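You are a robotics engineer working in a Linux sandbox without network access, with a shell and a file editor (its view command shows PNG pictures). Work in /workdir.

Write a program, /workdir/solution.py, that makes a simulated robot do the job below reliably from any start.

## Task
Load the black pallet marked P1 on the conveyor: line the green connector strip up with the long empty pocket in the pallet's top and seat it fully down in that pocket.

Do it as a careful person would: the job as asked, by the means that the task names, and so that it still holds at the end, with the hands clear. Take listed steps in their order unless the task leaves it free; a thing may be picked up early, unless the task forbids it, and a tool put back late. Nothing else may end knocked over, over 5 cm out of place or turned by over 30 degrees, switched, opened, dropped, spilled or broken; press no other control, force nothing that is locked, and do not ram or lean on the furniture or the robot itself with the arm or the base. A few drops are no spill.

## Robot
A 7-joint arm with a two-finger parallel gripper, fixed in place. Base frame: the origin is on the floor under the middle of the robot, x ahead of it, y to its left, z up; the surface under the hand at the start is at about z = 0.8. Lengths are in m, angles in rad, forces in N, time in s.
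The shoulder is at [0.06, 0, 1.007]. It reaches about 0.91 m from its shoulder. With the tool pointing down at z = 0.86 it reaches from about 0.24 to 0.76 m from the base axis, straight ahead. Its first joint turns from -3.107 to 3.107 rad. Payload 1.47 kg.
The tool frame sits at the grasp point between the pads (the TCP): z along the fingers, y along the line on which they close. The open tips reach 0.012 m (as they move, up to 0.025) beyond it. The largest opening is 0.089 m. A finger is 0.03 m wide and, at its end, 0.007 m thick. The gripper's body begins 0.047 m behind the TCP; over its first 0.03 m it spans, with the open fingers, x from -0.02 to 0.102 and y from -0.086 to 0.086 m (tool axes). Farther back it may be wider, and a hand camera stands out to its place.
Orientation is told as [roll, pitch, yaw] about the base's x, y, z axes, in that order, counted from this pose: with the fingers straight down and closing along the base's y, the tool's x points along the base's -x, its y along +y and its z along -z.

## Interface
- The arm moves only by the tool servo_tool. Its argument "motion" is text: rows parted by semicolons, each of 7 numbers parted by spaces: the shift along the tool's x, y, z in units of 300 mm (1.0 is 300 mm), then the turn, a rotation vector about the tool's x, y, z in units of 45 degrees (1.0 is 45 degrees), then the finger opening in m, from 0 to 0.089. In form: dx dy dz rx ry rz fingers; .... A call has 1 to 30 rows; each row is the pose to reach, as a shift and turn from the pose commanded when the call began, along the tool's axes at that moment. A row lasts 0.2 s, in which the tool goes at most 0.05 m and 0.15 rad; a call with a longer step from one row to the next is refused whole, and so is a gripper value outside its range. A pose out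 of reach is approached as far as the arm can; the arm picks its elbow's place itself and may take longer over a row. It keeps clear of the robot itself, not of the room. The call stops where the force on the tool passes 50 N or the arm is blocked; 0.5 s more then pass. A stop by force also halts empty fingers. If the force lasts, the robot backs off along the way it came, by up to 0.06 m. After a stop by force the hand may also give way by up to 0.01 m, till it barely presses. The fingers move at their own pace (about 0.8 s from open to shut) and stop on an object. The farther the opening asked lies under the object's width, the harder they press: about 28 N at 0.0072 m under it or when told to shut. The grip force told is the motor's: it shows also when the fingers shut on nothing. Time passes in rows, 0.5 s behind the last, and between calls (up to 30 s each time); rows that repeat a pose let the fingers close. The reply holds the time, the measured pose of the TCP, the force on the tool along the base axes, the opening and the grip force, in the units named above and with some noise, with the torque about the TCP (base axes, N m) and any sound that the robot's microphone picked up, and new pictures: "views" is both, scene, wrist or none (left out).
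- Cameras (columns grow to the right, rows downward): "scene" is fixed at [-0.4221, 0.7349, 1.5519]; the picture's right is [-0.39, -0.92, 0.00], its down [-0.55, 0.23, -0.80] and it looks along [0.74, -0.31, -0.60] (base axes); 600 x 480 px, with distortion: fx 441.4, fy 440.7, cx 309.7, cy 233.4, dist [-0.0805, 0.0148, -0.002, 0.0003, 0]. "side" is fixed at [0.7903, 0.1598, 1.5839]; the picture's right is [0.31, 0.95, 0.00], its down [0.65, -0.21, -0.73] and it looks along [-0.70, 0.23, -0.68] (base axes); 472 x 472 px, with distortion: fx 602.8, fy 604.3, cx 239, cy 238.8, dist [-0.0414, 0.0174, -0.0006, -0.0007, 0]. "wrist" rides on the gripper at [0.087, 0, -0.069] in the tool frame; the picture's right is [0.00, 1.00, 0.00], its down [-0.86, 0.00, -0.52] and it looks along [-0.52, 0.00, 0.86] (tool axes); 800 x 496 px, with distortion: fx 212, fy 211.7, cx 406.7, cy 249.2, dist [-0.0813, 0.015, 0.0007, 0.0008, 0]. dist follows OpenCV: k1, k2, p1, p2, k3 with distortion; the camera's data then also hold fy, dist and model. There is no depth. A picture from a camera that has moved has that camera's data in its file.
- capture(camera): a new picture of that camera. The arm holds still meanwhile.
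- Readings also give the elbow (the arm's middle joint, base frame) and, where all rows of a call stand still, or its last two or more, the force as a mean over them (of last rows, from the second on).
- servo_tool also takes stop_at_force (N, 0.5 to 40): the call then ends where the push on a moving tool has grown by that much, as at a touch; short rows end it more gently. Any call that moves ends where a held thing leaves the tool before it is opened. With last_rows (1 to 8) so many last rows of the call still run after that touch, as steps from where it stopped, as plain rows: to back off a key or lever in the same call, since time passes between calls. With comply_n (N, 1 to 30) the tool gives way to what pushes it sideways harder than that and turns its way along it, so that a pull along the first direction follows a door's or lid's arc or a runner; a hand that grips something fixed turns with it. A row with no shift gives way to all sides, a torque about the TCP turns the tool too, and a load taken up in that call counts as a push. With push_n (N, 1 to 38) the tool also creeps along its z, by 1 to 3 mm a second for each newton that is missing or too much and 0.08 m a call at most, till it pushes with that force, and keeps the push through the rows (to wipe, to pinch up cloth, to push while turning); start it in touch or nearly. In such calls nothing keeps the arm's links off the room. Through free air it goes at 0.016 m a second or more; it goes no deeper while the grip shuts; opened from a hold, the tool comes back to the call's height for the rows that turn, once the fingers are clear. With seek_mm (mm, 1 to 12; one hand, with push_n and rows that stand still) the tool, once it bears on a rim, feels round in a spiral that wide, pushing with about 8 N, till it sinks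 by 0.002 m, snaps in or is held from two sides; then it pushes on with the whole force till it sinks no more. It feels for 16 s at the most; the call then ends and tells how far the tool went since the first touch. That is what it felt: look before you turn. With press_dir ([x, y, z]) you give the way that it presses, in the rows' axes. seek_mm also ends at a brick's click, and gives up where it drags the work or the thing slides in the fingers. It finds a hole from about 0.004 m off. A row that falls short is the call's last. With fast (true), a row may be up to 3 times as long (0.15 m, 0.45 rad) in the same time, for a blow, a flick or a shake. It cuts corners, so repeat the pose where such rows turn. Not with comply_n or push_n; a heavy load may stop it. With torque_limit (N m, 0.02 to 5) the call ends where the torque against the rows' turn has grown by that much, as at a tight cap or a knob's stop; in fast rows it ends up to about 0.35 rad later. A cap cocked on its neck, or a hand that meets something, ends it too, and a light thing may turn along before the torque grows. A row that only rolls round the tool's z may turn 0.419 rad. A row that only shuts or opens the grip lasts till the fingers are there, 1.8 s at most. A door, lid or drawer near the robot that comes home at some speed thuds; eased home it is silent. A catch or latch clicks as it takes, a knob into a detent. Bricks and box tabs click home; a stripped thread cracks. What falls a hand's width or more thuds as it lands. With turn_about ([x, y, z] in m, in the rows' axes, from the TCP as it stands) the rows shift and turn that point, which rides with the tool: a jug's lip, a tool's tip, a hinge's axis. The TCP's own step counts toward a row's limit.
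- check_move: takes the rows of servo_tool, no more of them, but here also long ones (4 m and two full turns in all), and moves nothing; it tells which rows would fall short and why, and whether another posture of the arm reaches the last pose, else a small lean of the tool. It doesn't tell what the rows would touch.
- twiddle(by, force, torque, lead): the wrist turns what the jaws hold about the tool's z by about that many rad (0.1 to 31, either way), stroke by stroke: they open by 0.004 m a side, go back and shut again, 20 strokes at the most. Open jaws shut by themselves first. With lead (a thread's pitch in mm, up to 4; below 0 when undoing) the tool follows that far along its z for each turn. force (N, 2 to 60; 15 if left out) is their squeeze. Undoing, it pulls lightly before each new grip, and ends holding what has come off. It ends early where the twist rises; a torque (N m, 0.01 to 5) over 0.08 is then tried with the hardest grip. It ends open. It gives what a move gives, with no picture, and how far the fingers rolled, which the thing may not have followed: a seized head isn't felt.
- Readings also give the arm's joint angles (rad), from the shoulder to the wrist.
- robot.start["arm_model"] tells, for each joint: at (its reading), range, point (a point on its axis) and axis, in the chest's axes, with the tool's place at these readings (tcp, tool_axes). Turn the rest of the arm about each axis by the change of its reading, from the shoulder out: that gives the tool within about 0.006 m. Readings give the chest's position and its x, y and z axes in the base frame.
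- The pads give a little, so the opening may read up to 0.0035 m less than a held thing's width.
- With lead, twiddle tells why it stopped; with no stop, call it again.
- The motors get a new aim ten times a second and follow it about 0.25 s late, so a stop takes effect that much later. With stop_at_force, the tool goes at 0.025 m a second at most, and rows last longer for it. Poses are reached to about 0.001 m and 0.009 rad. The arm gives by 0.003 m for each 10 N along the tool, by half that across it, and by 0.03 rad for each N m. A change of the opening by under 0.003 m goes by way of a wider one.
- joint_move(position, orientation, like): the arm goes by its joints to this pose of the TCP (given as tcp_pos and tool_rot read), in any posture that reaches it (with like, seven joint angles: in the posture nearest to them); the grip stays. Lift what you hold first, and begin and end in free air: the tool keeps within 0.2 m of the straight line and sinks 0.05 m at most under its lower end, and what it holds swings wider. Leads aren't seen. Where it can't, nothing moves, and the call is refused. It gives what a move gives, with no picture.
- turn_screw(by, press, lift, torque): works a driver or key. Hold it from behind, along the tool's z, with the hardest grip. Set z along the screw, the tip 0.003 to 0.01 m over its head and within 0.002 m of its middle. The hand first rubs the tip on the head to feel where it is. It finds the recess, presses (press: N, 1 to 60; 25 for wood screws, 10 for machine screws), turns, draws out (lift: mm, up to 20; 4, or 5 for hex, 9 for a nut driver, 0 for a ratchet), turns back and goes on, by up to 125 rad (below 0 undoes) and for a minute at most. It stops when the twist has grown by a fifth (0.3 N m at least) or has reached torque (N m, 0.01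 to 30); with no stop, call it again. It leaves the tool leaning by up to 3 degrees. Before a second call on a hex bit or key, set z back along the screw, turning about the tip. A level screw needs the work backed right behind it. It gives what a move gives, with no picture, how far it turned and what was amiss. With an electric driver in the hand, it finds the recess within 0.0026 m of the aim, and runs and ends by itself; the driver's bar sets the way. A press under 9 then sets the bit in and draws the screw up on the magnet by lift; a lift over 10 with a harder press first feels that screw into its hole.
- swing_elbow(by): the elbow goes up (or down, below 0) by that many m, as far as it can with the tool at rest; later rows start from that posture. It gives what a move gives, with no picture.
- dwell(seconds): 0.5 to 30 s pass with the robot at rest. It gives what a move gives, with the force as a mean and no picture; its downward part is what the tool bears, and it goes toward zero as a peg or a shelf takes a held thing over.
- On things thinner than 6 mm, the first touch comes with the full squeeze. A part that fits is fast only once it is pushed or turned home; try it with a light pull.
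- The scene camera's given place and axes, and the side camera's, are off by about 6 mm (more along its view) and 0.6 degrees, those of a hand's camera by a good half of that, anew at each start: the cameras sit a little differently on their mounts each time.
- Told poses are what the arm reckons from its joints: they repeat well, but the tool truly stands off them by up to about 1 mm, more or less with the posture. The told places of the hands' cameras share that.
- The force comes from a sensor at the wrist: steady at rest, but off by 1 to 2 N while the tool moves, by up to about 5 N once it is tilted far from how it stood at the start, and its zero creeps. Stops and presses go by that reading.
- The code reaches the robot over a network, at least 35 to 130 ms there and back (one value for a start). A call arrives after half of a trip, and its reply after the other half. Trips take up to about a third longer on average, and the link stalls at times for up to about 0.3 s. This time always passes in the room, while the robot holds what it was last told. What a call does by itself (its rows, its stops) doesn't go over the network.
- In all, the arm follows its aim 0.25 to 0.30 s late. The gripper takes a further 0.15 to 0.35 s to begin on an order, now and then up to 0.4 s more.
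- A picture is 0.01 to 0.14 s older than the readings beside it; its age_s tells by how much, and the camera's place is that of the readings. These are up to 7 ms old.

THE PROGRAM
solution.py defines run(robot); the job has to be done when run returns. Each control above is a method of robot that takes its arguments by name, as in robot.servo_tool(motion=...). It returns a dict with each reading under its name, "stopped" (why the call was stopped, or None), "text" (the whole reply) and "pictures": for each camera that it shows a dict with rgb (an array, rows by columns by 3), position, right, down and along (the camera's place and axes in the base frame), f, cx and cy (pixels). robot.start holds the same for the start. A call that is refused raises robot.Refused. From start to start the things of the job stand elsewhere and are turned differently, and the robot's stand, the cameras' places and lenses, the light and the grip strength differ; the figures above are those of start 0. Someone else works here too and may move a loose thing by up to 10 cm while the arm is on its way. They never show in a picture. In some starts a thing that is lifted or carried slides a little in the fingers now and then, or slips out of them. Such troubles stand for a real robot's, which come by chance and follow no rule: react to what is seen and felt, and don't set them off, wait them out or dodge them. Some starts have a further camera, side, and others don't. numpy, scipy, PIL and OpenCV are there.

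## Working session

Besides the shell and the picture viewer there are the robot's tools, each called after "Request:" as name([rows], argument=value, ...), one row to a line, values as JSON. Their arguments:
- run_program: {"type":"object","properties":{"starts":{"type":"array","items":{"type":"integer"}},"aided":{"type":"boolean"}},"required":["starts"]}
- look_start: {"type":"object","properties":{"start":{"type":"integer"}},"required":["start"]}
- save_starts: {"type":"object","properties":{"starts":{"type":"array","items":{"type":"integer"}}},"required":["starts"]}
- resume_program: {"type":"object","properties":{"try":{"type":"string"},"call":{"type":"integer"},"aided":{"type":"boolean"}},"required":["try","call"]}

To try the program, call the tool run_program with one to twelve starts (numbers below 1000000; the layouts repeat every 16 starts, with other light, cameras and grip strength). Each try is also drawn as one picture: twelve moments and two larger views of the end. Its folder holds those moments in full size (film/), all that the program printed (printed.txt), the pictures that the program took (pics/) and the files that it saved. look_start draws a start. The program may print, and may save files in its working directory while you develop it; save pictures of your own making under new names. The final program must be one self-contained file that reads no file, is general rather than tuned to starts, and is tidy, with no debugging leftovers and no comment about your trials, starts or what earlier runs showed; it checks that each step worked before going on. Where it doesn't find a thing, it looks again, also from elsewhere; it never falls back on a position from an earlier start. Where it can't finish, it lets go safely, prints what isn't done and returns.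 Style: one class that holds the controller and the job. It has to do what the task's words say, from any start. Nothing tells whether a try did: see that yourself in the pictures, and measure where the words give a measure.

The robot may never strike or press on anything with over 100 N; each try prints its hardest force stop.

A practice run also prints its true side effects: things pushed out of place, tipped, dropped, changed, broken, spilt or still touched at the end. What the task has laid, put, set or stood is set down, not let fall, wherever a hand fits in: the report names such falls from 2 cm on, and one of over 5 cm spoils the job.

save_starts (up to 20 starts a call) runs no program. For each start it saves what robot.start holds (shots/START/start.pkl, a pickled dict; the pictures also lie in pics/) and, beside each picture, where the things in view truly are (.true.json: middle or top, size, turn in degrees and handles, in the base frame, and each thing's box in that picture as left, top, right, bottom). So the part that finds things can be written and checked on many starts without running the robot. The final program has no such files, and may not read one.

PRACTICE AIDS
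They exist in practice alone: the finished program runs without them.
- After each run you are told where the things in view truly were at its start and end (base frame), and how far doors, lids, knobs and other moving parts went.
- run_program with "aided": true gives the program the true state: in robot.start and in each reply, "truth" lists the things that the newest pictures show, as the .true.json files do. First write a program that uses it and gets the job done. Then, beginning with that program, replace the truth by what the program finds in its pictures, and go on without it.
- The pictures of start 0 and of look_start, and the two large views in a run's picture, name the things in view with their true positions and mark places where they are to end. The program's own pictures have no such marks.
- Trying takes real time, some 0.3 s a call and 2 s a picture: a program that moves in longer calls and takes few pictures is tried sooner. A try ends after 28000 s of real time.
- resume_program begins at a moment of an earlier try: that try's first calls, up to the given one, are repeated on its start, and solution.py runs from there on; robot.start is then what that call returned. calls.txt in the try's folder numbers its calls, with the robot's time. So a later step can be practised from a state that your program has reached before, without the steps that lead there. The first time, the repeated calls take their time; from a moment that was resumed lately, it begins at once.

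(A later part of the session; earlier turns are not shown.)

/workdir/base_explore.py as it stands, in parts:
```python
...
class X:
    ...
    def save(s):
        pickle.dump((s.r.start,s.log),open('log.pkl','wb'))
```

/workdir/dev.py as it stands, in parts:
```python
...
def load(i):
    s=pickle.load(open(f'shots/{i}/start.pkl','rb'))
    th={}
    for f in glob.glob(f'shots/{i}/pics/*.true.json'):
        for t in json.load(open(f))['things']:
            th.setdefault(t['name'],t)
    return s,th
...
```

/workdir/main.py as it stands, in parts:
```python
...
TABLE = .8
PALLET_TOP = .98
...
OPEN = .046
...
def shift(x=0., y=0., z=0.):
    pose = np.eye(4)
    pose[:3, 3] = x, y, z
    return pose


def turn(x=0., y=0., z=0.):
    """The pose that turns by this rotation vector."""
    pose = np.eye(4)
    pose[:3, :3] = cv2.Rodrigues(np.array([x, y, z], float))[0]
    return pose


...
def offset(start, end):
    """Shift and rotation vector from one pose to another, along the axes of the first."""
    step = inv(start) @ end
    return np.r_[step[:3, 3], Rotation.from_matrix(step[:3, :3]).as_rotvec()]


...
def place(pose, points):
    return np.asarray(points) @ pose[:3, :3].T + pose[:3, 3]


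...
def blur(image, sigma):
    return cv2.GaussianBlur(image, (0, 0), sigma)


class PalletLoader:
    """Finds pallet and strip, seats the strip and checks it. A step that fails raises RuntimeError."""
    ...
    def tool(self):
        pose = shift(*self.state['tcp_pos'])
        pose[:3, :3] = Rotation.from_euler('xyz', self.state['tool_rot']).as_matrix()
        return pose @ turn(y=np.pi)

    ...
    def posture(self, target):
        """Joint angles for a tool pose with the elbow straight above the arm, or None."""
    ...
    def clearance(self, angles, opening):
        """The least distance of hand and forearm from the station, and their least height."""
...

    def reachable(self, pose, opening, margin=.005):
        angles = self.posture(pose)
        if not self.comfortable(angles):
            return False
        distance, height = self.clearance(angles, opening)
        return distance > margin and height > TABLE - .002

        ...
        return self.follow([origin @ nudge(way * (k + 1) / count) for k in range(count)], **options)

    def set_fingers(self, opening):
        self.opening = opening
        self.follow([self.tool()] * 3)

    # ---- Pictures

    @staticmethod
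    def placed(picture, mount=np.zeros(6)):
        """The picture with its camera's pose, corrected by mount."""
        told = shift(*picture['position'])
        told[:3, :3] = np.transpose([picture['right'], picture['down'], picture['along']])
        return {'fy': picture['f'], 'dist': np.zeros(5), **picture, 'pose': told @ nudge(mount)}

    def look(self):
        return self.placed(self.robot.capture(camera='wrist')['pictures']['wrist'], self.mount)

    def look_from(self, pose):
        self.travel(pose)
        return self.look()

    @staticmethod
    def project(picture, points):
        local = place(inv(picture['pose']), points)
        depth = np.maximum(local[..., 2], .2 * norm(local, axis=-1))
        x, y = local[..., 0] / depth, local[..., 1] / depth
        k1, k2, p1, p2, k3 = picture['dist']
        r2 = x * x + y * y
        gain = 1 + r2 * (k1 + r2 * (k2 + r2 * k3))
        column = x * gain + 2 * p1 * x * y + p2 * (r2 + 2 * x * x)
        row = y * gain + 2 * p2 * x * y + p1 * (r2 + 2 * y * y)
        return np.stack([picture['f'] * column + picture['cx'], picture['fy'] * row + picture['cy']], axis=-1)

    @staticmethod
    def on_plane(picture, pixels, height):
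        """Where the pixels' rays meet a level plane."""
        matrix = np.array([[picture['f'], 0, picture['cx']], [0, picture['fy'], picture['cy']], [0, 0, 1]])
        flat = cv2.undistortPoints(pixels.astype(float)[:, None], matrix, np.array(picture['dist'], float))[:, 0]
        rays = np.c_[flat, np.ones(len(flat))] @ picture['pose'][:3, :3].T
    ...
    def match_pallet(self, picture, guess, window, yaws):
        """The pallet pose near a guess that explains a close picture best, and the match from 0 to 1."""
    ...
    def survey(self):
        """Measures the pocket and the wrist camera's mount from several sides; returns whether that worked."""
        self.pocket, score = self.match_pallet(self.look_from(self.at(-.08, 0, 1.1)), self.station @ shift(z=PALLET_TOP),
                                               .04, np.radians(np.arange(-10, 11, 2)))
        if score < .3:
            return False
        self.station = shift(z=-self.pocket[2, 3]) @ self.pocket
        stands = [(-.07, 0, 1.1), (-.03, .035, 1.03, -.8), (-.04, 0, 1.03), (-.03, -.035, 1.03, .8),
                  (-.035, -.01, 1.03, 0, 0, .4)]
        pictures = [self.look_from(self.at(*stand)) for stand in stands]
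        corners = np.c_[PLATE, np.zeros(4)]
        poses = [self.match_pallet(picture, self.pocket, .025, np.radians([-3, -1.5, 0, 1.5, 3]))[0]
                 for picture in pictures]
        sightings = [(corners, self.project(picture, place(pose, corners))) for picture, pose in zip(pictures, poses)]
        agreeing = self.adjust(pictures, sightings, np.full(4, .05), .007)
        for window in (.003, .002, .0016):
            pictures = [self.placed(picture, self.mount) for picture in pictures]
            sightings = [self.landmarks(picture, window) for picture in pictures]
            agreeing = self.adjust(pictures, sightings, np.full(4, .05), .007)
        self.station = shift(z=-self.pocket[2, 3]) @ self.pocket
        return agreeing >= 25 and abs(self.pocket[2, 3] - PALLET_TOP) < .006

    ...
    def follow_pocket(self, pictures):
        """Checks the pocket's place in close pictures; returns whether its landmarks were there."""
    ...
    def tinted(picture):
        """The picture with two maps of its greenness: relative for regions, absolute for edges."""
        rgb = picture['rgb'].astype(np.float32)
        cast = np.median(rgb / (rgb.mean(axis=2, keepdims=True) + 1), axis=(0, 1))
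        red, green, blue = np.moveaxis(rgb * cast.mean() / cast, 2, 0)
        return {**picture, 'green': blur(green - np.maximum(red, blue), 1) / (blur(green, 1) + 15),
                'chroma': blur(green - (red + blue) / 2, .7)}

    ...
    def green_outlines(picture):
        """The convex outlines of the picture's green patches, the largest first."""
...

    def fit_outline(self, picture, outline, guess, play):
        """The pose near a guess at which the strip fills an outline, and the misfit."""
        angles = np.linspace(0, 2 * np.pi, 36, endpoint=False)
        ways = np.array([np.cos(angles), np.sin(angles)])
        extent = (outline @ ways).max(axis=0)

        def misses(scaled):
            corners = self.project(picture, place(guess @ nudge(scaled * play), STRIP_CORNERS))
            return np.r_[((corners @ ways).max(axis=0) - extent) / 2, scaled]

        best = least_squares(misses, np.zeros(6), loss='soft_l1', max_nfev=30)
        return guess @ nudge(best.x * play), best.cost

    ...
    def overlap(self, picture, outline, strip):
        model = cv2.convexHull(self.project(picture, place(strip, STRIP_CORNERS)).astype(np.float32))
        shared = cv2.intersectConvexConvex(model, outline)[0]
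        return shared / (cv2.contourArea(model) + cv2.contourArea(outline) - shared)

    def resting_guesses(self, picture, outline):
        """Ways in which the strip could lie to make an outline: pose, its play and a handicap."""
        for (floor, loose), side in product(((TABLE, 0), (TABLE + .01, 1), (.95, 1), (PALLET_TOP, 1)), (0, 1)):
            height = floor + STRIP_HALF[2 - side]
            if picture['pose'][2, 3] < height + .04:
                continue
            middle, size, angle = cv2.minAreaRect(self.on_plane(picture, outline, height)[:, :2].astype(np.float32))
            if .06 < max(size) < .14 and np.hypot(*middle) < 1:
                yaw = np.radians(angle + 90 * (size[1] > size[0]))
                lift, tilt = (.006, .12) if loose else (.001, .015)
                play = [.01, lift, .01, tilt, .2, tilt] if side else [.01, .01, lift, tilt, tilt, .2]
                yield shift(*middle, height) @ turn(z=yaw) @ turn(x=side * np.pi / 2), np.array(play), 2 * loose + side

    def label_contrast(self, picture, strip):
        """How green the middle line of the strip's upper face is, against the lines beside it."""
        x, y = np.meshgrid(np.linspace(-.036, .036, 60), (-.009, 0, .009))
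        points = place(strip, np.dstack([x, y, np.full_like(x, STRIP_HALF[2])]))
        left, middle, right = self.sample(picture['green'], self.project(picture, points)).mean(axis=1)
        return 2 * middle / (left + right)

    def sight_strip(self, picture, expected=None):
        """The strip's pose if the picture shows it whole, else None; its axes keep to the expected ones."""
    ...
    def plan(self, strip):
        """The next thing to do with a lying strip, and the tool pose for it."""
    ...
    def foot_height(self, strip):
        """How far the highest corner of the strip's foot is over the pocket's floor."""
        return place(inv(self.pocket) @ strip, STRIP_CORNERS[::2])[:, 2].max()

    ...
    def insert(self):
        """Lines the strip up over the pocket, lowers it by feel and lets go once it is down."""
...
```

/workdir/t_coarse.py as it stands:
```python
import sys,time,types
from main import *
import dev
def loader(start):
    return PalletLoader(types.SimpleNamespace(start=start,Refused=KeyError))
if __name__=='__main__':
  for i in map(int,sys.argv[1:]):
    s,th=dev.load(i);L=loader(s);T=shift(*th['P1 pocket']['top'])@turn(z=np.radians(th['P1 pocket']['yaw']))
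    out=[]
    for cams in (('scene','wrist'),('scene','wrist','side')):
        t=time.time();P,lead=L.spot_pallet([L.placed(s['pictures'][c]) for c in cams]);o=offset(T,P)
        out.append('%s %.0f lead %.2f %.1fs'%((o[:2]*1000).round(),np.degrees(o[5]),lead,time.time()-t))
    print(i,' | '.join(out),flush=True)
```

```bash
cd /workdir; cat > t_vis.py <<'E'
import sys,time,pickle
from t_coarse import *
np.set_printoptions(suppress=True,linewidth=200)
for s in (0,1,2,10,13,15):
    st,log=pickle.load(open(f'runs/004_start{s}/log.pkl','rb'));th={t['name']:t for t in st['truth']}
    L=loader(st);T=shift(*th['P1 pocket']['top'])@turn(z=np.radians(th['P1 pocket']['yaw']))
    pics=[r['pictures'][c] for n,c,r,l in log if n[0]=='p'];it=iter([pics[0]]+pics)
    L.look_from=lambda pose:L.placed(next(it),L.mount)
    L.station=shift(z=-.98)@T@shift(.015,-.02)@turn(z=.06)
    sc=[L.match_pallet(L.placed(pics[0]),T@g,.04,np.radians(np.arange(-10,11,2)))[1] for g in (shift(.015,-.02),shift(-.12,0),shift(0,.12),turn(z=np.pi),turn(z=1.57))]
    adj=L.adjust;n=[];L.adjust=lambda *a:(n.append(adj(*a)),n[-1])[1]
    t=time.time();ok=L.survey()
    print('START',s,ok,np.round(sc,2),n,(offset(T,L.pocket)*1000).round(1),(L.mount*1000).round(1),'%.1fs'%(time.time()-t))
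    P0=L.pocket
    for name,c,r,l in log:
        if c!='wrist' or name[0]=='p': continue
        S=[t for t in r['truth'] if t['name']=='connector strip'][0];G=shift(*S['centre'])@turn(z=np.radians(S['yaw']))
        L.state=l;pic=L.placed(r['pictures'][c],L.mount);t=time.time()
        if (pic['pose'][:3,3]-G[:3,3])@G[:3,0]<0: G=G@turn(z=np.pi)
        L.held=np.eye(4) if name[0]=='h' else None
        E=L.sight_strip(pic,G@shift(.005,0,.003)@turn(y=.1) if name[0]=='h' else G)
        if E is None: print('  ',name,None);continue
        o=offset(G,E);tp=L.tinted(pic);ex=''
        if name in('h1','h2','h3','h4','r1'):
            L.pocket=P0;L.follow_pocket([pic]);ex='marks %d %s'%(n[-1],(offset(P0,L.pocket)[[0,1,5]]*1000).round(1))
        print('  ',name,(o[:3]*1000).round(1),np.degrees(o[3:]).round(1),'iou %.2f lab %.2f'%(L.overlap(tp,L.green_outlines(tp)[0],E),L.label_contrast(tp,E)),ex,'foot %.1f'%(L.foot_height(E)*1000) if name in ('h4','r0','r1','r2') else '')
E
python t_vis.py
```

```text
START 0 True [0.77 0.35 0.3  0.5  0.23] [np.int64(9), np.int64(55), np.int64(57), np.int64(58)] [ 1.5  0.3  1.   0.   0.  -0.2] [ 3.2  2.7 -2.3  2.5  0.9  3. ] 4.2s
   s0 [-2.4 -0.7  0. ] [-0.3 -0.5  0.2] iou 0.98 lab 0.31  
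   s1 [-0.3 -0.2 -0.4] [ 0.  -0.2 -0.1] iou 0.95 lab 0.23  
   s2 [-0.6 -0.4  0.2] [ 0.1 -0.6 -0.1] iou 0.96 lab 0.18  
   s3 [-0.5 -0.1  0.3] [ 0.2 -0.4 -0.1] iou 0.96 lab 0.18  
   h0 [  5.2   4.2 -18.9] [  5.2 -33.9  -5.5] iou 0.90 lab 0.42  
   h1 [ 0.2 -0.1  0. ] [ 0.5 -0.5 -0.1] iou 0.96 lab 0.17 marks 10 [ 0.1 -0.  -0.4] 
   h2 [0.3 0.1 1. ] [-0.1 -0.5  0.5] iou 0.96 lab 0.22 marks 7 [-0.1 -0.1 -1.4] 
   h3 [-0.1  0.1  0.4] [ 0.1 -0.3  0.1] iou 0.95 lab 0.22 marks 7 [-0.1 -0.  -0.2] 
   h4 [0.4 0.  1.1] [-0.3 -0.9  0.1] iou 0.95 lab 0.21 marks 7 [-0.1  0.2  0.5] foot 0.3
   r0 [0.2 0.1 1. ] [-0.  -0.9 -0.4] iou 0.96 lab 0.22  foot 0.2
   r1 [1.1 0.1 1.6] [-0.2 -0.8 -0.4] iou 0.95 lab 0.24 marks 8 [ 0.3 -0.   0.8] foot 0.5
   r2 [0.9 0.5 1. ] [-0.   0.2 -0.2] iou 0.96 lab 0.27  foot -0.6
START 1 True [0.76 0.37 0.25 0.48 0.22] [np.int64(16), np.int64(57), np.int64(58), np.int64(59)] [-0.3  0.5  0.5  0.   0.   1.4] [-0.1  0.3  0.6 -4.5  2.9 -0.2] 4.7s
   s0 [-1.2  1.1 -0.2] [ 0.5 -0.2 -0.2] iou 0.97 lab 0.30  
   s1 [-0.1 -1.6 -0.8] [-0.4  0.4 -0.2] iou 0.97 lab 0.19  
   s2 [-0.5 -1.5 -1.4] [-0.5  1.  -0.4] iou 0.97 lab 0.17  
   s3 [-1.  -1.5 -1.7] [-0.2  1.1 -0.4] iou 0.98 lab 0.13  
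   h0 [-1.3 -1.  -1.5] [-0.7  1.2 -0.3] iou 0.96 lab 0.14  
   h1 [-1.4  0.3 -1.4] [11.8  0.5  0.4] iou 0.96 lab 0.14 marks 9 [-0.1  0.3 -0. ] 
   h2 [-1.3  0.4 -1. ] [11.2 -0.1 -0.1] iou 0.96 lab 0.19 marks 7 [-0.   0.2 -5.1] 
   h3 [-1.6  0.4 -0.3] [11.4  0.4  0.3] iou 0.96 lab 0.19 marks 6 [-0.3  0.4 -3.6] 
   h4 [-0.9  0.5 -0.2] [11.4  0.2 -0.2] iou 0.96 lab 0.20 marks 6 [-0.2  0.2 -0.8] foot 5.1
   r0 [-0.6  0.4  0.6] [-0.3 -0.9 -0.4] iou 0.96 lab 0.20  foot 0.4
   r1 [-0.9  0.4  0.9] [-0.3 -1.2 -0.2] iou 0.96 lab 0.22 marks 8 [-0.5 -0.   0.9] foot 0.9
   r2 [-0.2  0.8  0.2] [-0.3  0.3 -0. ] iou 0.95 lab 0.30  foot -0.5
START 2 True [0.77 0.35 0.3  0.5  0.23] [np.int64(16), np.int64(59), np.int64(59), np.int64(60)] [ 0.8  0.1 -0.2  0.   0.  -3.1] [ 2.  -3.2  1.1 -2.5  4.9  5.7] 3.9s
   s0 [0.6 1.1 1.4] [ 1.4 -1.5 -0.7] iou 0.97 lab 0.16  
   s1 [-0.2 -1.2 -2. ] [-0.4  0.1 -0.8] iou 0.97 lab 0.29  
   s2 None
   s1 [-0.8 -0.4 -1.2] [ 0.1 -0.9 -0.1] iou 0.95 lab 0.24  
   s1 [-3.5 -0.4 -0.1] [-0.6 -5.7 -0.1] iou 0.92 lab 0.27  
   s2 [-4.7 -0.2 -0.8] [-0.5 -5.2 -0.1] iou 0.91 lab 0.26  
   s3 [-0.8 -0.4 -0.7] [ 0.2 -0.3  0. ] iou 0.95 lab 0.35  
   h0 [ 0.8 -1.1 -3.3] [-4.6 -4.1  0.1] iou 0.87 lab 0.32  
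   h1 [ 0.5  0.1 -3. ] [-4.1 -3.9  0.4] iou 0.91 lab 0.06 marks 10 [-0.1 -0.4 -0.7] 
   h2 [ 0.5  0.4 -1.4] [ 0.4 -0.1 -0.6] iou 0.96 lab 0.18 marks 7 [ 0.2  0.3 -0. ] 
   h3 [ 0.7 -0.1 -0.9] [-0.  -0.  -0.1] iou 0.96 lab 0.20 marks 8 [-0.   0.2 -0.5] 
   h4 [ 0.3  0.6 -0.9] [-0.3 -0.9 -0.6] iou 0.94 lab 0.20 marks 7 [-0.1  0.  -0.6] foot 0.4
   r0 [0.3 0.5 0.1] [-0.7 -0.8 -0.6] iou 0.95 lab 0.23  foot 0.5
   r1 [ 0.7  1.  -0.5] [-0.8 -0.5 -0.5] iou 0.96 lab 0.22 marks 8 [-0.1  0.4  0.4] foot -0.3
   r2 [ 0.6  0.6 -0.8] [-0.1  0.4 -0.5] iou 0.97 lab 0.28  foot -0.8
START 10 True [0.74 0.37 0.3  0.5  0.26] [np.int64(16), np.int64(59), np.int64(60), np.int64(60)] [-0.   0.8  0.1  0.   0.   0.7] [ 1.5  1.   4.2  1.2 -2.   0. ] 3.9s
   s0 [ 7.  -1.2  6.2] [-0.5 -2.5  0.7] iou 0.93 lab 0.27  
   s1 [-0.3  0.1 -0.9] [-0.  -0.1  0.7] iou 0.96 lab 0.26  
   s2 [ 1.1 -0.3 -0.2] [-0.1  0.1  0.5] iou 0.96 lab 0.26  
   s3 [ 0.5 -0.3 -0.2] [ 0.  -0.1  0.5] iou 0.96 lab 0.24  
   h0 [ 1.3 -0.3 -0.7] [ 0.3 -0.9 -0.1] iou 0.96 lab 0.27  
   h1 [0.4 0.6 0.2] [-0.3 -1.2  0.5] iou 0.97 lab 0.24 marks 8 [ 0.3 -0.7 -1.9] 
   h2 [ 2.6  2.1 -6.2] [13.6 -8.8 -0.2] iou 0.88 lab 0.28 marks 5 [ 0.4  0.2 -1.4] 
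   h3 [-0.2  0.8 -0.1] [ 0.1 -1.1  0.4] iou 0.97 lab 0.28 marks 5 [ 0.3 -0.2  1.9] 
   h4 [-0.5  0.6  0.3] [ 0.  -1.5  0.5] iou 0.97 lab 0.26 marks 7 [ 0.3 -0.1  0.8] foot 3.9
   r0 [-0.5  0.7  0.3] [-0.5 -1.5  0.2] iou 0.98 lab 0.24  foot 1.0
   r1 [-0.8  1.2 -0.3] [-0.2 -0.6  0.3] iou 0.96 lab 0.22 marks 8 [-0.2  0.5  1.9] foot -0.2
   r2 [-0.6  1.2 -0.6] [0.5 1.1 0.7] iou 0.96 lab 0.26  foot -0.1
START 13 True [0.75 0.33 0.28 0.49 0.27] [np.int64(16), np.int64(56), np.int64(56), np.int64(58)] [-0.4  1.   0.1  0.   0.   2.7] [  2.7  -0.8 -12.4  -5.2   6.2  -2.1] 4.0s
   s0 [ 1.3 -2.1 -2. ] [-10.7  -0.1   0.8] iou 0.95 lab 0.41  
   s1 [-0.8 -0.7 -0.6] [-0.  -0.7  0.8] iou 0.95 lab 0.17  
   s2 [-0.6 -0.9 -0.3] [-0.  -0.2  0.7] iou 0.95 lab 0.20  
   s3 [-0.  -0.7 -0.1] [ 0.2 -0.1  0.7] iou 0.96 lab 0.18  
   h0 [-1.3 -0.3 -1.4] [ 0.3 -0.5 -0.2] iou 0.95 lab 0.22  
   h1 None
   lost [-0.7  0.2 -2.7] [-7.4 -6.3  2.7] iou 0.94 lab 0.03  
START 15 True [0.74 0.36 0.29 0.49 0.28] [np.int64(16), np.int64(57), np.int64(58), np.int64(59)] [ 0.1 -0.2  1.   0.   0.   0.3] [ -1.2   1.5 -11.3  -1.4  -1.9   1.9] 3.9s
   s0 [-0.9  2.7  2.7] [155.4   0.7  -1.4] iou 0.89 lab 1.34  
   s1 [-2.  -0.4 -0.3] [ 0.  -0.9  0.5] iou 0.96 lab -0.00  
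   s2 None
```

```bash
cd /workdir; cat > /tmp/a.py <<'E'
import sys,pickle; sys.path.insert(0,'/workdir')
from t_coarse import *
from PIL import Image
tiles=[]
for s,n,k in ((0,'h0',0),(2,'s2',0),(2,'s1',2),(2,'h0',0),(2,'h1',0),(10,'h2',0),(10,'s0',0),(13,'s0',0),(13,'lost',0),(15,'s0',0),(15,'s2',0),(13,'h0',0)):
    st,log=pickle.load(open(f'runs/004_start{s}/log.pkl','rb'));L=loader(st)
    r=[r for m,c,r,l in log if m==n and c=='wrist'][k];pic=L.tinted(L.placed(r['pictures']['wrist']))
    S=[t for t in r['truth'] if t['name']=='connector strip'][0]
    x,y=L.project(pic,np.array(S['centre']))
    h=50 if n in('s0','lost') else 115
    q2=pic['chroma']/(blur(pic['rgb'][...,1].astype(np.float32),1)+15)
    im=np.ascontiguousarray(pic['rgb']).copy()
    for o in L.green_outlines(pic): cv2.polylines(im,[o.astype(np.int32)],True,(255,0,0),1)
    crop=lambda a:cv2.resize(cv2.getRectSubPix(a,(int(1.4*h),2*h),(float(x),float(y)-h/6)),(196,280),interpolation=cv2.INTER_CUBIC)
    g=lambda q:np.dstack([np.clip(crop(q)*900+60,0,255).astype(np.uint8)]*3)
    tiles.append(np.hstack([(255*(crop(im)/255)**.7).astype(np.uint8),g(pic['green']),g(q2)]))
Image.fromarray(np.vstack([np.hstack(tiles[i:i+3]) for i in range(0,len(tiles),3)])).save('/tmp/o.png')
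E
python /tmp/a.py
```

```text
(no output)
```

View /tmp/o.png

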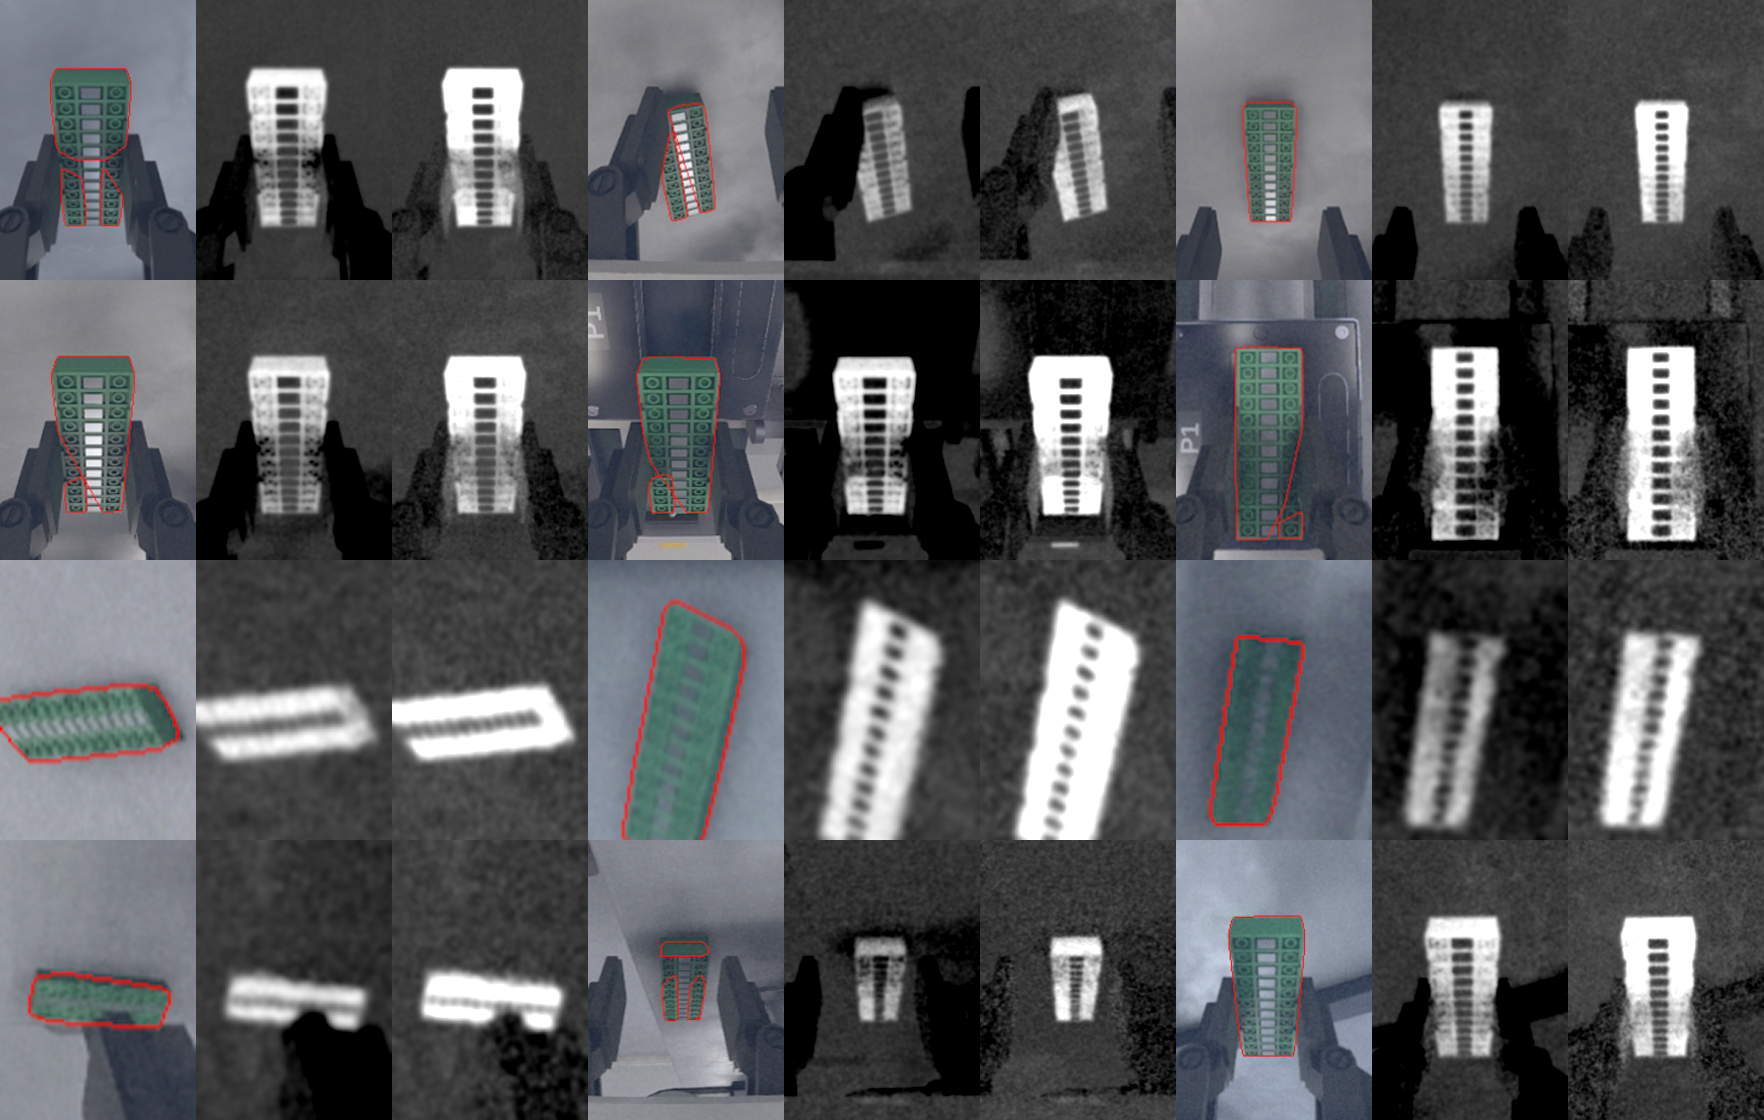

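```bash
cd /workdir; python - <<'E'
src=open('main.py').read()
a=src.index('    @staticmethod\n    def tinted');b=src.index('    def fit_outline')
src=src[:a]+'''    @staticmethod
    def tinted(picture):
        """The picture with maps of its greenness: absolute, relative, and relative without cyan and yellow."""
        rgb = picture['rgb'].astype(np.float32)
        cast = np.median(rgb / (rgb.mean(axis=2, keepdims=True) + 1), axis=(0, 1))
        red, green, blue = np.moveaxis(rgb * cast.mean() / cast, 2, 0)
        chroma, light = blur(green - (red + blue) / 2, .7), blur(green, 1) + 15
        return {**picture, 'chroma': chroma, 'green': blur(chroma, .7) / light,
                'pure': blur(green - np.maximum(red, blue), 1) / light}

    @staticmethod
    def green_outlines(picture):
        """The convex outlines of the picture's green patches, the largest first."""
        mask = ((picture['green'] > .085) & (picture['pure'] > .015)).astype(np.uint8)
        mask = cv2.morphologyEx(mask, cv2.MORPH_OPEN, np.ones((3, 3)))
        count, labels = cv2.connectedComponents(mask)
        seeds = np.bincount(labels[picture['pure'] > .06], minlength=count) > 8
        mask = mask * seeds[labels]
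        _, labels = cv2.connectedComponents(cv2.dilate(mask, np.ones((21, 21))))
        sizes = np.bincount(labels[mask > 0], minlength=1)
        return [cv2.convexHull(np.argwhere((labels == k) & (mask > 0))[:, ::-1].astype(np.float32))[:, 0]
                for k in np.argsort(-sizes)[:4] if sizes[k] > 80]

'''+src[b:]
src=src.replace("product(((TABLE, 0), (TABLE + .01, 1), (.95, 1), (PALLET_TOP, 1)), (0, 1))","product(((TABLE, 0), (.95, 1), (PALLET_TOP, 1)), (0, 1))")
src=src.replace("if score < .3:\n            return False","if score < .55:\n            return False")
open('main.py','w').write(src)
E
python t_vis.py | cut -c1-110
cat > t_plan.py <<'E'
from t_coarse import *
np.set_printoptions(suppress=True,linewidth=200)
def setup(i):
    s,th=dev.load(i);L=loader(s);L.pocket=shift(*th['P1 pocket']['top'])@turn(z=np.radians(th['P1 pocket']['yaw']));L.station=shift(z=-.98)@L.pocket;L.opening=OPEN
    return L,th
def brief(L,P):
    Q=inv(L.station)@P;h=np.arctan2(Q[1,0]+Q[0,1],Q[0,0]-Q[1,1]);return 'h %.0f lean %.0f q %s cl %.3f'%(np.degrees(h),np.degrees(np.arccos(min(1,-Q[2,2]))),L.posture(P).round(1),L.clearance(L.posture(P),OPEN)[0])
if __name__=='__main__':
  for i in range(16):
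    L,th=setup(i);S=th['connector strip'];G=shift(*S['centre'])@turn(z=np.radians(S['yaw']))
    if G[:3,0]@G[:3,3]<0: G=G@turn(z=np.pi)
    t=time.time();a,P=L.plan(G);print(i,a.__name__,brief(L,P),(offset(G,P)[0]*1000).round(),'%.1fs'%(time.time()-t),'start',(L.posture(L.tool())-L.state['joint angles']).round(1))
E
python t_plan.py
```

```text
START 0 True [0.77 0.35 0.3  0.5  0.23] [np.int64(9), np.int64(55), np.int64(57), np.int64(58)] [ 1.5  0.3  1.
   s0 [-2.4 -0.7  0. ] [-0.3 -0.8  0.3] iou 0.96 lab 0.30  
   s1 [-0.3 -0.2 -0.4] [-0.  -0.2 -0.1] iou 0.95 lab 0.28  
   s2 [-0.6 -0.4  0.2] [ 0.1 -0.5 -0.1] iou 0.96 lab 0.23  
   s3 [-0.5 -0.1  0.3] [ 0.2 -0.4 -0.1] iou 0.97 lab 0.23  
   h0 [-1.1 -0.3 -0.1] [ 0.2 -0.2 -0.3] iou 0.96 lab 0.24  
   h1 [ 0.2 -0.1  0. ] [ 0.5 -0.5 -0.1] iou 0.94 lab 0.30 marks 10 [ 0.1 -0.  -0.4] 
   h2 [0.3 0.1 1. ] [ 0.  -0.5  0.5] iou 0.94 lab 0.30 marks 7 [-0.1 -0.1 -1.4] 
   h3 [-0.1  0.1  0.5] [ 0.1 -0.3  0.1] iou 0.94 lab 0.29 marks 7 [-0.1 -0.  -0.2] 
   h4 [0.4 0.  1.1] [-0.3 -0.9  0.1] iou 0.95 lab 0.29 marks 7 [-0.1  0.2  0.5] foot 0.4
   r0 [0.2 0.1 1. ] [-0.  -0.9 -0.4] iou 0.96 lab 0.28  foot 0.2
   r1 [1.1 0.1 1.6] [-0.1 -0.9 -0.4] iou 0.94 lab 0.32 marks 8 [ 0.3 -0.   0.8] foot 0.6
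   r2 [0.9 0.5 1. ] [-0.   0.2 -0.2] iou 0.95 lab 0.33  foot -0.5
START 1 True [0.76 0.37 0.25 0.48 0.22] [np.int64(16), np.int64(57), np.int64(58), np.int64(59)] [-0.3  0.5  0
   s0 [-1.2  1.1 -0.3] [ 0.5 -0.3 -0.2] iou 0.97 lab 0.38  
   s1 [-0.4 -1.8 -1.4] [-0.4  0.6 -0.2] iou 0.97 lab 0.21  
   s2 [-0.6 -1.6 -1.5] [-0.5  0.9 -0.4] iou 0.97 lab 0.22  
   s3 [-0.8 -1.5 -1.6] [-0.3  0.9 -0.4] iou 0.97 lab 0.20  
   h0 [-1.3 -1.  -1.5] [-0.8  1.2 -0.3] iou 0.96 lab 0.26  
   h1 [-1.3  0.3 -1.4] [11.7  0.5  0.4] iou 0.95 lab 0.29 marks 9 [-0.1  0.3 -0. ] 
   h2 [-1.3  0.4 -1. ] [11.  -0.2 -0.1] iou 0.95 lab 0.30 marks 7 [-0.   0.2 -5.1] 
   h3 [-1.5  0.4 -0.2] [11.2  0.3  0.3] iou 0.95 lab 0.29 marks 6 [-0.3  0.4 -3.6] 
   h4 [-0.9  0.6 -0.1] [11.4  0.2 -0.2] iou 0.95 lab 0.30 marks 6 [-0.2  0.2 -0.8] foot 5.1
   r0 [-0.6  0.4  0.6] [-0.2 -0.9 -0.4] iou 0.95 lab 0.27  foot 0.4
   r1 [-0.9  0.4  0.9] [-0.1 -1.2 -0.2] iou 0.94 lab 0.31 marks 8 [-0.5 -0.   0.9] foot 0.9
   r2 [-0.2  0.8  0.2] [-0.3  0.3 -0. ] iou 0.94 lab 0.33  foot -0.5
START 2 True [0.77 0.35 0.3  0.5  0.23] [np.int64(16), np.int64(59), np.int64(59), np.int64(60)] [ 0.8  0.1 -0
   s0 [-0.3  1.3 -0.2] [ 0.2 -1.1 -0.7] iou 0.97 lab 0.34  
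   s1 [-0.5 -1.4 -2.9] [-0.5  0.4 -0.8] iou 0.94 lab 0.29  
   s2 [-9.6 -2.9 -9.8] [-0.  -1.2 -2.7] iou 0.85 lab 0.22  
   s1 [-0.9 -0.4 -1.3] [ 0.  -0.7 -0.1] iou 0.96 lab 0.24  
   s1 [-5.  -0.3 -3.5] [ 0.1 -2.6 -0.1] iou 0.89 lab 0.27  
   s2 [-1.1 -0.1 -1.5] [ 0.1 -0.3  0. ] iou 0.96 lab 0.24  
   s3 [-0.9 -0.4 -1. ] [ 0.2 -0.2  0. ] iou 0.97 lab 0.27  
   h0 [ 0.1 -0.3 -2.3] [ 0.3  0.1 -0.5] iou 0.97 lab 0.27  
   h1 [ 0.2  0.7 -1.5] [-0.4 -0.1 -0.2] iou 0.96 lab 0.27 marks 10 [-0.1 -0.4 -0.7] 
   h2 [ 0.5  0.4 -1.3] [ 0.3 -0.1 -0.6] iou 0.95 lab 0.27 marks 7 [ 0.2  0.3 -0. ] 
   h3 [ 0.7 -0.1 -0.9] [-0.1 -0.  -0.1] iou 0.96 lab 0.27 marks 8 [-0.   0.2 -0.5] 
   h4 [ 0.3  0.6 -0.9] [-0.3 -0.9 -0.6] iou 0.95 lab 0.26 marks 7 [-0.1  0.  -0.6] foot 0.5
   r0 [0.3 0.5 0.1] [-0.7 -0.8 -0.6] iou 0.96 lab 0.27  foot 0.5
   r1 [ 0.7  1.  -0.5] [-0.6 -0.5 -0.5] iou 0.95 lab 0.32 marks 8 [-0.1  0.4  0.4] foot -0.3
   r2 [ 0.6  0.6 -0.7] [-0.1  0.4 -0.5] iou 0.96 lab 0.33  foot -0.8
START 10 True [0.74 0.37 0.3  0.5  0.26] [np.int64(16), np.int64(59), np.int64(60), np.int64(60)] [-0.   0.8  
   s0 [-0.1 -1.7  0.3] [-0.1 -2.5  0.7] iou 0.94 lab 0.27  
   s1 [-0.3  0.1 -1.2] [-0.  -0.   0.7] iou 0.97 lab 0.29  
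   s2 [ 1.1 -0.3 -0.4] [-0.1  0.   0.5] iou 0.97 lab 0.29  
   s3 [ 0.5 -0.3 -0.2] [ 0.  -0.1  0.5] iou 0.95 lab 0.30  
   h0 [ 1.3 -0.3 -0.8] [ 0.4 -0.8 -0.1] iou 0.93 lab 0.33  
   h1 [0.4 0.6 0.2] [-0.2 -1.1  0.5] iou 0.95 lab 0.31 marks 8 [ 0.3 -0.7 -1.9] 
   h2 [0.9 1.  0.1] [ 0.2 -1.2 -0. ] iou 0.95 lab 0.33 marks 5 [ 0.4  0.2 -1.4] 
   h3 [-0.2  0.8 -0.1] [ 0.1 -1.2  0.5] iou 0.95 lab 0.34 marks 5 [ 0.3 -0.2  1.9] 
   h4 [-0.5  0.6  0.3] [ 0.2 -1.5  0.5] iou 0.94 lab 0.33 marks 7 [ 0.3 -0.1  0.8] foot 3.9
   r0 [-0.5  0.7  0.3] [-0.4 -1.4  0.2] iou 0.95 lab 0.32  foot 0.9
   r1 [-0.8  1.2 -0.2] [-0.1 -0.6  0.3] iou 0.94 lab 0.30 marks 8 [-0.2  0.5  1.9] foot -0.1
   r2 [-0.6  1.2 -0.6] [0.5 1.  0.7] iou 0.95 lab 0.29  foot -0.1
START 13 True [0.75 0.33 0.28 0.49 0.27] [np.int64(16), np.int64(56), np.int64(56), np.int64(58)] [-0.4  1.   
   s0 [ 1.4 -1.5 -0.4] [-0.2 -0.1  0.4] iou 0.97 lab 0.48  
   s1 [-0.8 -0.7 -0.7] [-0.1 -0.7  0.8] iou 0.95 lab 0.21  
   s2 [-0.5 -0.9 -0. ] [-0.  -0.1  0.7] iou 0.96 lab 0.22  
   s3 [ 0.  -0.7 -0. ] [ 0.2 -0.1  0.7] iou 0.96 lab 0.21  
   h0 [-1.4 -0.3 -1.4] [ 0.1 -0.5 -0.2] iou 0.94 lab 0.23  
   h1 None
   lost [-0.3  1.  -0.4] [-0.1 -0.2  0.8] iou 0.96 lab 0.35  
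START 15 True [0.74 0.36 0.29 0.49 0.28] [np.int64(16), np.int64(57), np.int64(58), np.int64(59)] [ 0.1 -0.2  
   s0 [ 0.5 -1.9  7.7] [-89.6  -2.    2.6] iou 0.87 lab 1.31  
   s1 [-2.  -0.4 -0.2] [ 0.  -0.8  0.5] iou 0.95 lab 0.25  
   s2 [16.4  3.4 -0.5] [-0.1 -0.9  0.1] iou 0.96 lab 0.19  
0 pick h 72 lean 0 q [ 1.6  0.8  0.   1.3 -0.   1.1 -0.5] cl 0.113 0.0 0.0s start [ 0. -0. -0.  0. -0. -0.  0.]
1 slide h 35 lean 17 q [ 1.4  1.   0.   1.  -0.   0.9  0.1] cl 0.010 -0.0 0.4s start [-0.4  0.   0.3  0.   0.1 -0.  -0.1]
2 slide h 50 lean 34 q [-0.   0.3  0.   2.1  1.   0.5 -1.8] cl 0.017 -1.0 0.2s start [-1.9  0.6  0.7  0.1  0.8 -0.4  5.4]
3 pick h -58 lean 0 q [ 1.4  0.6  0.   1.5 -0.   1.   1.6] cl 0.074 0.0 0.0s start [ 0.  0. -0.  0. -0.  0.  0.]
4 pick h 41 lean 0 q [1.6 0.5 0.  1.7 0.  0.9 0.1] cl 0.136 0.0 0.0s start [ 0.  0. -0.  0. -0. -0.  0.]
5 pick h 48 lean 0 q [0.9 0.2 0.  2.2 0.  0.7 0.1] cl 0.144 0.0 0.0s start [-0. -0.  0.  0.  0.  0. -0.]
6 pick h 91 lean 0 q [ 1.4  0.8  0.   1.3  0.   1.  -1. ] cl 0.047 0.0 0.0s start [-0.4  0.   0.3  0.   0.1 -0.  -0.1]
7 pick h -50 lean 0 q [ 1.4  0.3  0.   2.1 -0.   0.8  1.5] cl 0.171 -0.0 0.0s start [ 0. -0. -0.  0. -0. -0.  0.]
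8 pick h 97 lean 0 q [ 1.5  0.5  0.   1.7  0.   0.9 -1. ] cl 0.097 0.0 0.0s start [ 0.1 -0.  -0.   0.  -0.  -0.   0. ]
9 pick h 66 lean 0 q [ 1.3  0.   0.   2.4 -0.   0.7 -0.6] cl 0.118 0.0 0.0s start [ 0.  0. -0.  0. -0. -0.  0.]
10 slide h 93 lean 34 q [ 1.6  1.1  0.   0.8  0.6  0.9 -1.2] cl 0.107 -1.0 0.5s start [-0.5  0.   0.3  0.   0.1 -0.  -0.2]
11 slide h 101 lean 17 q [ 1.6  1.1  0.   0.8  0.3  1.1 -1.1] cl 0.052 6.0 0.3s start [ 0.1 -0.  -0.1  0.  -0.  -0.   0. ]
12 pick h -24 lean 0 q [ 1.6  0.6  0.   1.7 -0.   0.9  1.2] cl 0.094 0.0 0.0s start [-0. -0.  0. -0.  0.  0. -0.]
13 pick h 156 lean 0 q [ 0.7  0.8  0.   1.2 -0.   1.1 -2. ] cl 0.010 -8.0 0.0s start [ 0. -0. -0.  0. -0. -0.  0.]
14 pick h 83 lean 0 q [ 1.1  0.6  0.   1.7 -0.   0.9 -1.1] cl 0.057 -0.0 0.0s start [ 0. -0. -0.  0. -0.  0.  0.]
15 pick h 83 lean 0 q [ 1.4  0.2  0.   2.3  0.   0.7 -0.9] cl 0.006 8.0 0.0s start [ 0. -0.  0.  0.  0. -0. -0.]
```

```bash
cd /workdir; df -h . | tail -1; python - <<'E'
src=open('main.py').read()
src=src.replace("(.006, .12) if loose else (.001, .015)","(.006, .12) if loose else (.0003, .005)")
src=src.replace("def reachable(self, pose, opening, margin=.005):","def reachable(self, pose, opening):").replace("distance > margin and height","distance > .008 and height")
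open('main.py','w').write(src)
import dev
for i in (2,18,30002): print(dev.load(i)[0]['joint angles'],dev.load(i)[0]['tcp_pos'])
E
cat > tracer.py <<'E'


import pickle
np.set_printoptions(suppress=True, linewidth=200)
class Proxy:
    def __init__(s, robot):
        s.r = robot; s.start = robot.start; s.Refused = robot.Refused; s.log = []; s.stack = []; s.last = robot.start; s.strip = None; s.lines = []
        s.note(robot.start)
    def note(s, reply):
        for t in reply.get('truth', []):
            if t['name'] == 'connector strip': s.strip = t
    def __getattr__(s, name):
        def call(**kw):
            reply = getattr(s.r, name)(**kw); s.note(reply)
            if 'tcp_pos' in reply: s.last = reply
            s.log.append(dict(kind=name, stack=list(s.stack), kw=kw, reply=reply, state=s.last, mount=s.L.mount.copy(), pocket=s.L.pocket, held=s.L.held))
            txt = reply['text']
            odd = [l for l in txt.split('\n') if any(k in l for k in ('leant', 'out of reach', 'blocked', 'left the tool', 'sound', 'hardest'))]
            if odd: s.say('   ! call %d %s %s' % (len(s.log), '/'.join(s.stack), odd))
            return reply
        return call
    def say(s, t): s.lines.append(t)
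def traced(P, L, name):
    f = getattr(L, name)
    def g(*a, **k):
        P.stack.append(name); n = len(P.log); out = 'raise'
        try:
            r = f(*a, **k); out = r if isinstance(r, (bool, np.bool_, type(None))) else ''
            return r
        except RuntimeError as e:
            out = 'RAISE %s' % e; raise
        finally:
            P.stack.pop()
            if name not in QUIET and len(P.log) > n:
                S = P.strip; w = ''
                if S and L.station is not None:
                    w = 'strip %s yaw %.1f tilt %s' % (place(inv(L.station), S['centre']).round(4), (S['yaw'] - np.degrees(np.arctan2(L.station[1, 0], L.station[0, 0])) + 90) % 180 - 90, S['tilt'])
                P.say('%s%s calls %d-%d t %.0f -> %s %s q %s' % (' ' * len(P.stack), name, n + 1, len(P.log), P.last['time_s'], out, w, np.round(P.last['joint angles'], 1)))
    setattr(L, name, g)
QUIET = ('travel', 'straight', 'sight_held', 'set_fingers', 'release', 'fetch')
def run(robot):
    P = Proxy(robot); L = PalletLoader(P); P.L = L
    for name in ('find_pallet', 'find_strip', 'slide', 'pick', 'set_down', 'carry', 'insert', 'seated') + QUIET: traced(P, L, name)
    try: SCENARIO(L) if 'SCENARIO' in globals() else L.run()
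    finally:
        pickle.dump((robot.start, P.log), open('log.pkl', 'wb')); open('trace.txt', 'w').write('\n'.join(P.lines) + '\n')
E
cat main.py tracer.py > solution.py
```

```text
/dev/vda        252G  1.8G   80G   3% /
[1.925, -0.923, -0.693, 1.436, -0.78, 2.33, -2.281] [0.3918, -0.0023, 1.245]
[1.011, -0.407, -0.23, 1.424, -0.105, 2.112, -2.398] [0.2814, 0.1529, 1.2917]
[-1.143, -0.305, 0.002, 1.6, 0.0, 1.847, 2.0] [0.2043, -0.3149, 1.2233]
```

Request:
run_program(starts=[32,33,34,47], aided=true)

```text
start 32: the program ran to its end; ended at 74 s after 47 calls; force stops 0; side effects: none; picture: runs/007_start32/film.png
truly, at the start (base frame, m): connector strip middle [0.054, 0.659, 0.807], turned -63.0 degrees; P1 pocket top [0.444, 0.386, 0.98], turned 45.0 degrees; press lever middle [0.602, 0.084, 1.114], turned to -0.0 degrees (shut 0.0, open 100.0); press ram middle [0.598, 0.032, 0.995], slid to 0.0 (shut 0.0, open 0.052); workpiece pallet middle [0.434, 0.386, 0.959], turned 45.0 degrees
truly, at the end (base frame, m): connector strip middle [0.445, 0.387, 0.987], turned -135.0 degrees; P1 pocket top [0.444, 0.386, 0.98], turned 45.0 degrees; left end switch plunger middle [0.289, 0.242, 0.954], slid to -0.0 (shut 0.0, open 0.004); workpiece pallet middle [0.434, 0.386, 0.959], turned 45.0 degrees; press lever middle [0.602, 0.084, 1.114], turned to -0.0 degrees (shut 0.0, open 100.0)
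truly, parts that move: press lever turns from 0 (shut) to 100 (open) degrees: -0 at the start, -0 to -0 on the way, -0 at the end; press ram slides from 0 (shut) to 52 (open) mm: 0 at the start, 0 to 0 on the way, 0 at the end; tester lid turns from 0 (shut) to 100 (open) degrees: -0 at the start, -0 to -0 on the way, -0 at the end; left end switch plunger slides from 0 (shut) to 4 (open) mm: -0 at the start, -0 to -0 on the way, -0 at the end; test button slides from 0 (shut) to 4 (open) mm: -0 at the start, -0 to -0 on the way, -0 at the end
Done: the strip is seated in P1.

start 33: the program ran to its end; ended at 128 s after 92 calls; force stops 0; side effects: none; picture: runs/007_start33/film.png
truly, at the start (base frame, m): connector strip middle [0.163, 0.752, 0.807], turned -10.0 degrees; P1 pocket top [0.374, 0.528, 0.98], turned 45.0 degrees; left end switch plunger middle [0.218, 0.383, 0.954], slid to -0.0 (shut 0.0, open 0.004); workpiece pallet middle [0.364, 0.527, 0.959], turned 45.0 degrees; press lever middle [0.531, 0.225, 1.114], turned to -0.0 degrees (shut 0.0, open 100.0); press ram middle [0.527, 0.173, 0.995], slid to 0.0 (shut 0.0, open 0.052)
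truly, at the end (base frame, m): connector strip middle [0.375, 0.529, 0.987], turned -135.0 degrees; P1 pocket top [0.374, 0.528, 0.98], turned 45.0 degrees; left end switch plunger middle [0.218, 0.383, 0.954], slid to -0.0 (shut 0.0, open 0.004); workpiece pallet middle [0.364, 0.527, 0.959], turned 45.0 degrees; press lever middle [0.531, 0.225, 1.114], turned to -0.0 degrees (shut 0.0, open 100.0)
truly, parts that move: left end switch plunger slides from 0 (shut) to 4 (open) mm: -0 at the start, -0 to -0 on the way, -0 at the end; press lever turns from 0 (shut) to 100 (open) degrees: -0 at the start, -0 to -0 on the way, -0 at the end; press ram slides from 0 (shut) to 52 (open) mm: 0 at the start, 0 to 0 on the way, 0 at the end; tester lid turns from 0 (shut) to 100 (open) degrees: -0 at the start, -0 to -0 on the way, -0 at the end; test button slides from 0 (shut) to 4 (open) mm: -0 at the start, -0 to -0 on the way, -0 at the end
Done: the strip is seated in P1.

start 34: the program ran to its end; ended at 102 s after 63 calls; force stops 0; side effects: none; picture: runs/007_start34/film.png
truly, at the start (base frame, m): connector strip middle [0.629, 0.047, 0.807], turned -100.0 degrees; P1 pocket top [0.588, -0.341, 0.98], turned 0.0 degrees
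truly, at the end (base frame, m): connector strip middle [0.588, -0.342, 0.987], turned 180.0 degrees; P1 pocket top [0.588, -0.341, 0.98], turned 0.0 degrees; workpiece pallet middle [0.58, -0.334, 0.959], turned 0.0 degrees; press lever middle [0.485, -0.666, 1.114], turned to -0.0 degrees (shut 0.0, open 100.0)
truly, parts that move: press lever turns from 0 (shut) to 100 (open) degrees: -0 at the start, -0 to -0 on the way, -0 at the end; press ram slides from 0 (shut) to 52 (open) mm: 0 at the start, 0 to 0 on the way, 0 at the end; tester lid turns from 0 (shut) to 100 (open) degrees: -0 at the start, -0 to -0 on the way, -0 at the end; left end switch plunger slides from 0 (shut) to 4 (open) mm: -0 at the start, -0 to -0 on the way, -0 at the end; test button slides from 0 (shut) to 4 (open) mm: -0 at the start, -0 to -0 on the way, -0 at the end
Setback: the strip slipped out of the fingers.
Done: the strip is seated in P1.

start 47: the program ran to its end; ended at 95 s after 102 calls; force stops 0; side effects: none; picture: runs/007_start47/film.png
truly, at the start (base frame, m): connector strip middle [0.164, 0.443, 0.807], turned 128.0 degrees; P1 pocket top [0.445, 0.528, 0.98], turned 45.0 degrees; press lever middle [0.602, 0.225, 1.114], turned to -0.0 degrees (shut 0.0, open 100.0); press ram middle [0.598, 0.173, 0.995], slid to 0.0 (shut 0.0, open 0.052); workpiece pallet middle [0.434, 0.527, 0.959], turned 45.0 degrees
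truly, at the end (base frame, m): connector strip middle [0.163, 0.614, 0.807], turned 45.0 degrees; P1 pocket top [0.445, 0.528, 0.98], turned 45.0 degrees; left end switch plunger middle [0.289, 0.383, 0.954], slid to -0.0 (shut 0.0, open 0.004); workpiece pallet middle [0.434, 0.527, 0.959], turned 45.0 degrees; press lever middle [0.602, 0.225, 1.114], turned to -0.0 degrees (shut 0.0, open 100.0)
truly, parts that move: press lever turns from 0 (shut) to 100 (open) degrees: -0 at the start, -0 to -0 on the way, -0 at the end; press ram slides from 0 (shut) to 52 (open) mm: 0 at the start, 0 to 0 on the way, 0 at the end; tester lid turns from 0 (shut) to 100 (open) degrees: -0 at the start, -0 to -0 on the way, -0 at the end; left end switch plunger slides from 0 (shut) to 4 (open) mm: -0 at the start, -0 to -0 on the way, -0 at the end; test button slides from 0 (shut) to 4 (open) mm: -0 at the start, -0 to -0 on the way, -0 at the end
Setback: the strip was not between the fingers.
Setback: a pose is out of reach.
Setback: a pose is out of reach.
Setback: a pose is out of reach.
Setback: a pose is out of reach.
Setback: a pose is out of reach.
Setback: a pose is out of reach.
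Setback: a pose is out of reach.
Setback: a pose is out of reach.
Setback: a pose is out of reach.
Setback: a pose is out of reach.
Setback: a pose is out of reach.
Setback: a pose is out of reach.
Setback: a pose is out of reach.
Setback: a pose is out of reach.
Setback: a pose is out of reach.
Setback: a pose is out of reach.
Setback: a pose is out of reach.
Setback: a pose is out of reach.
Setback: a pose is out of reach.
Setback: a pose is out of reach.
Setback: a pose is out of reach.
Setback: a pose is out of reach.
Not done: the strip is not seated in P1.
```

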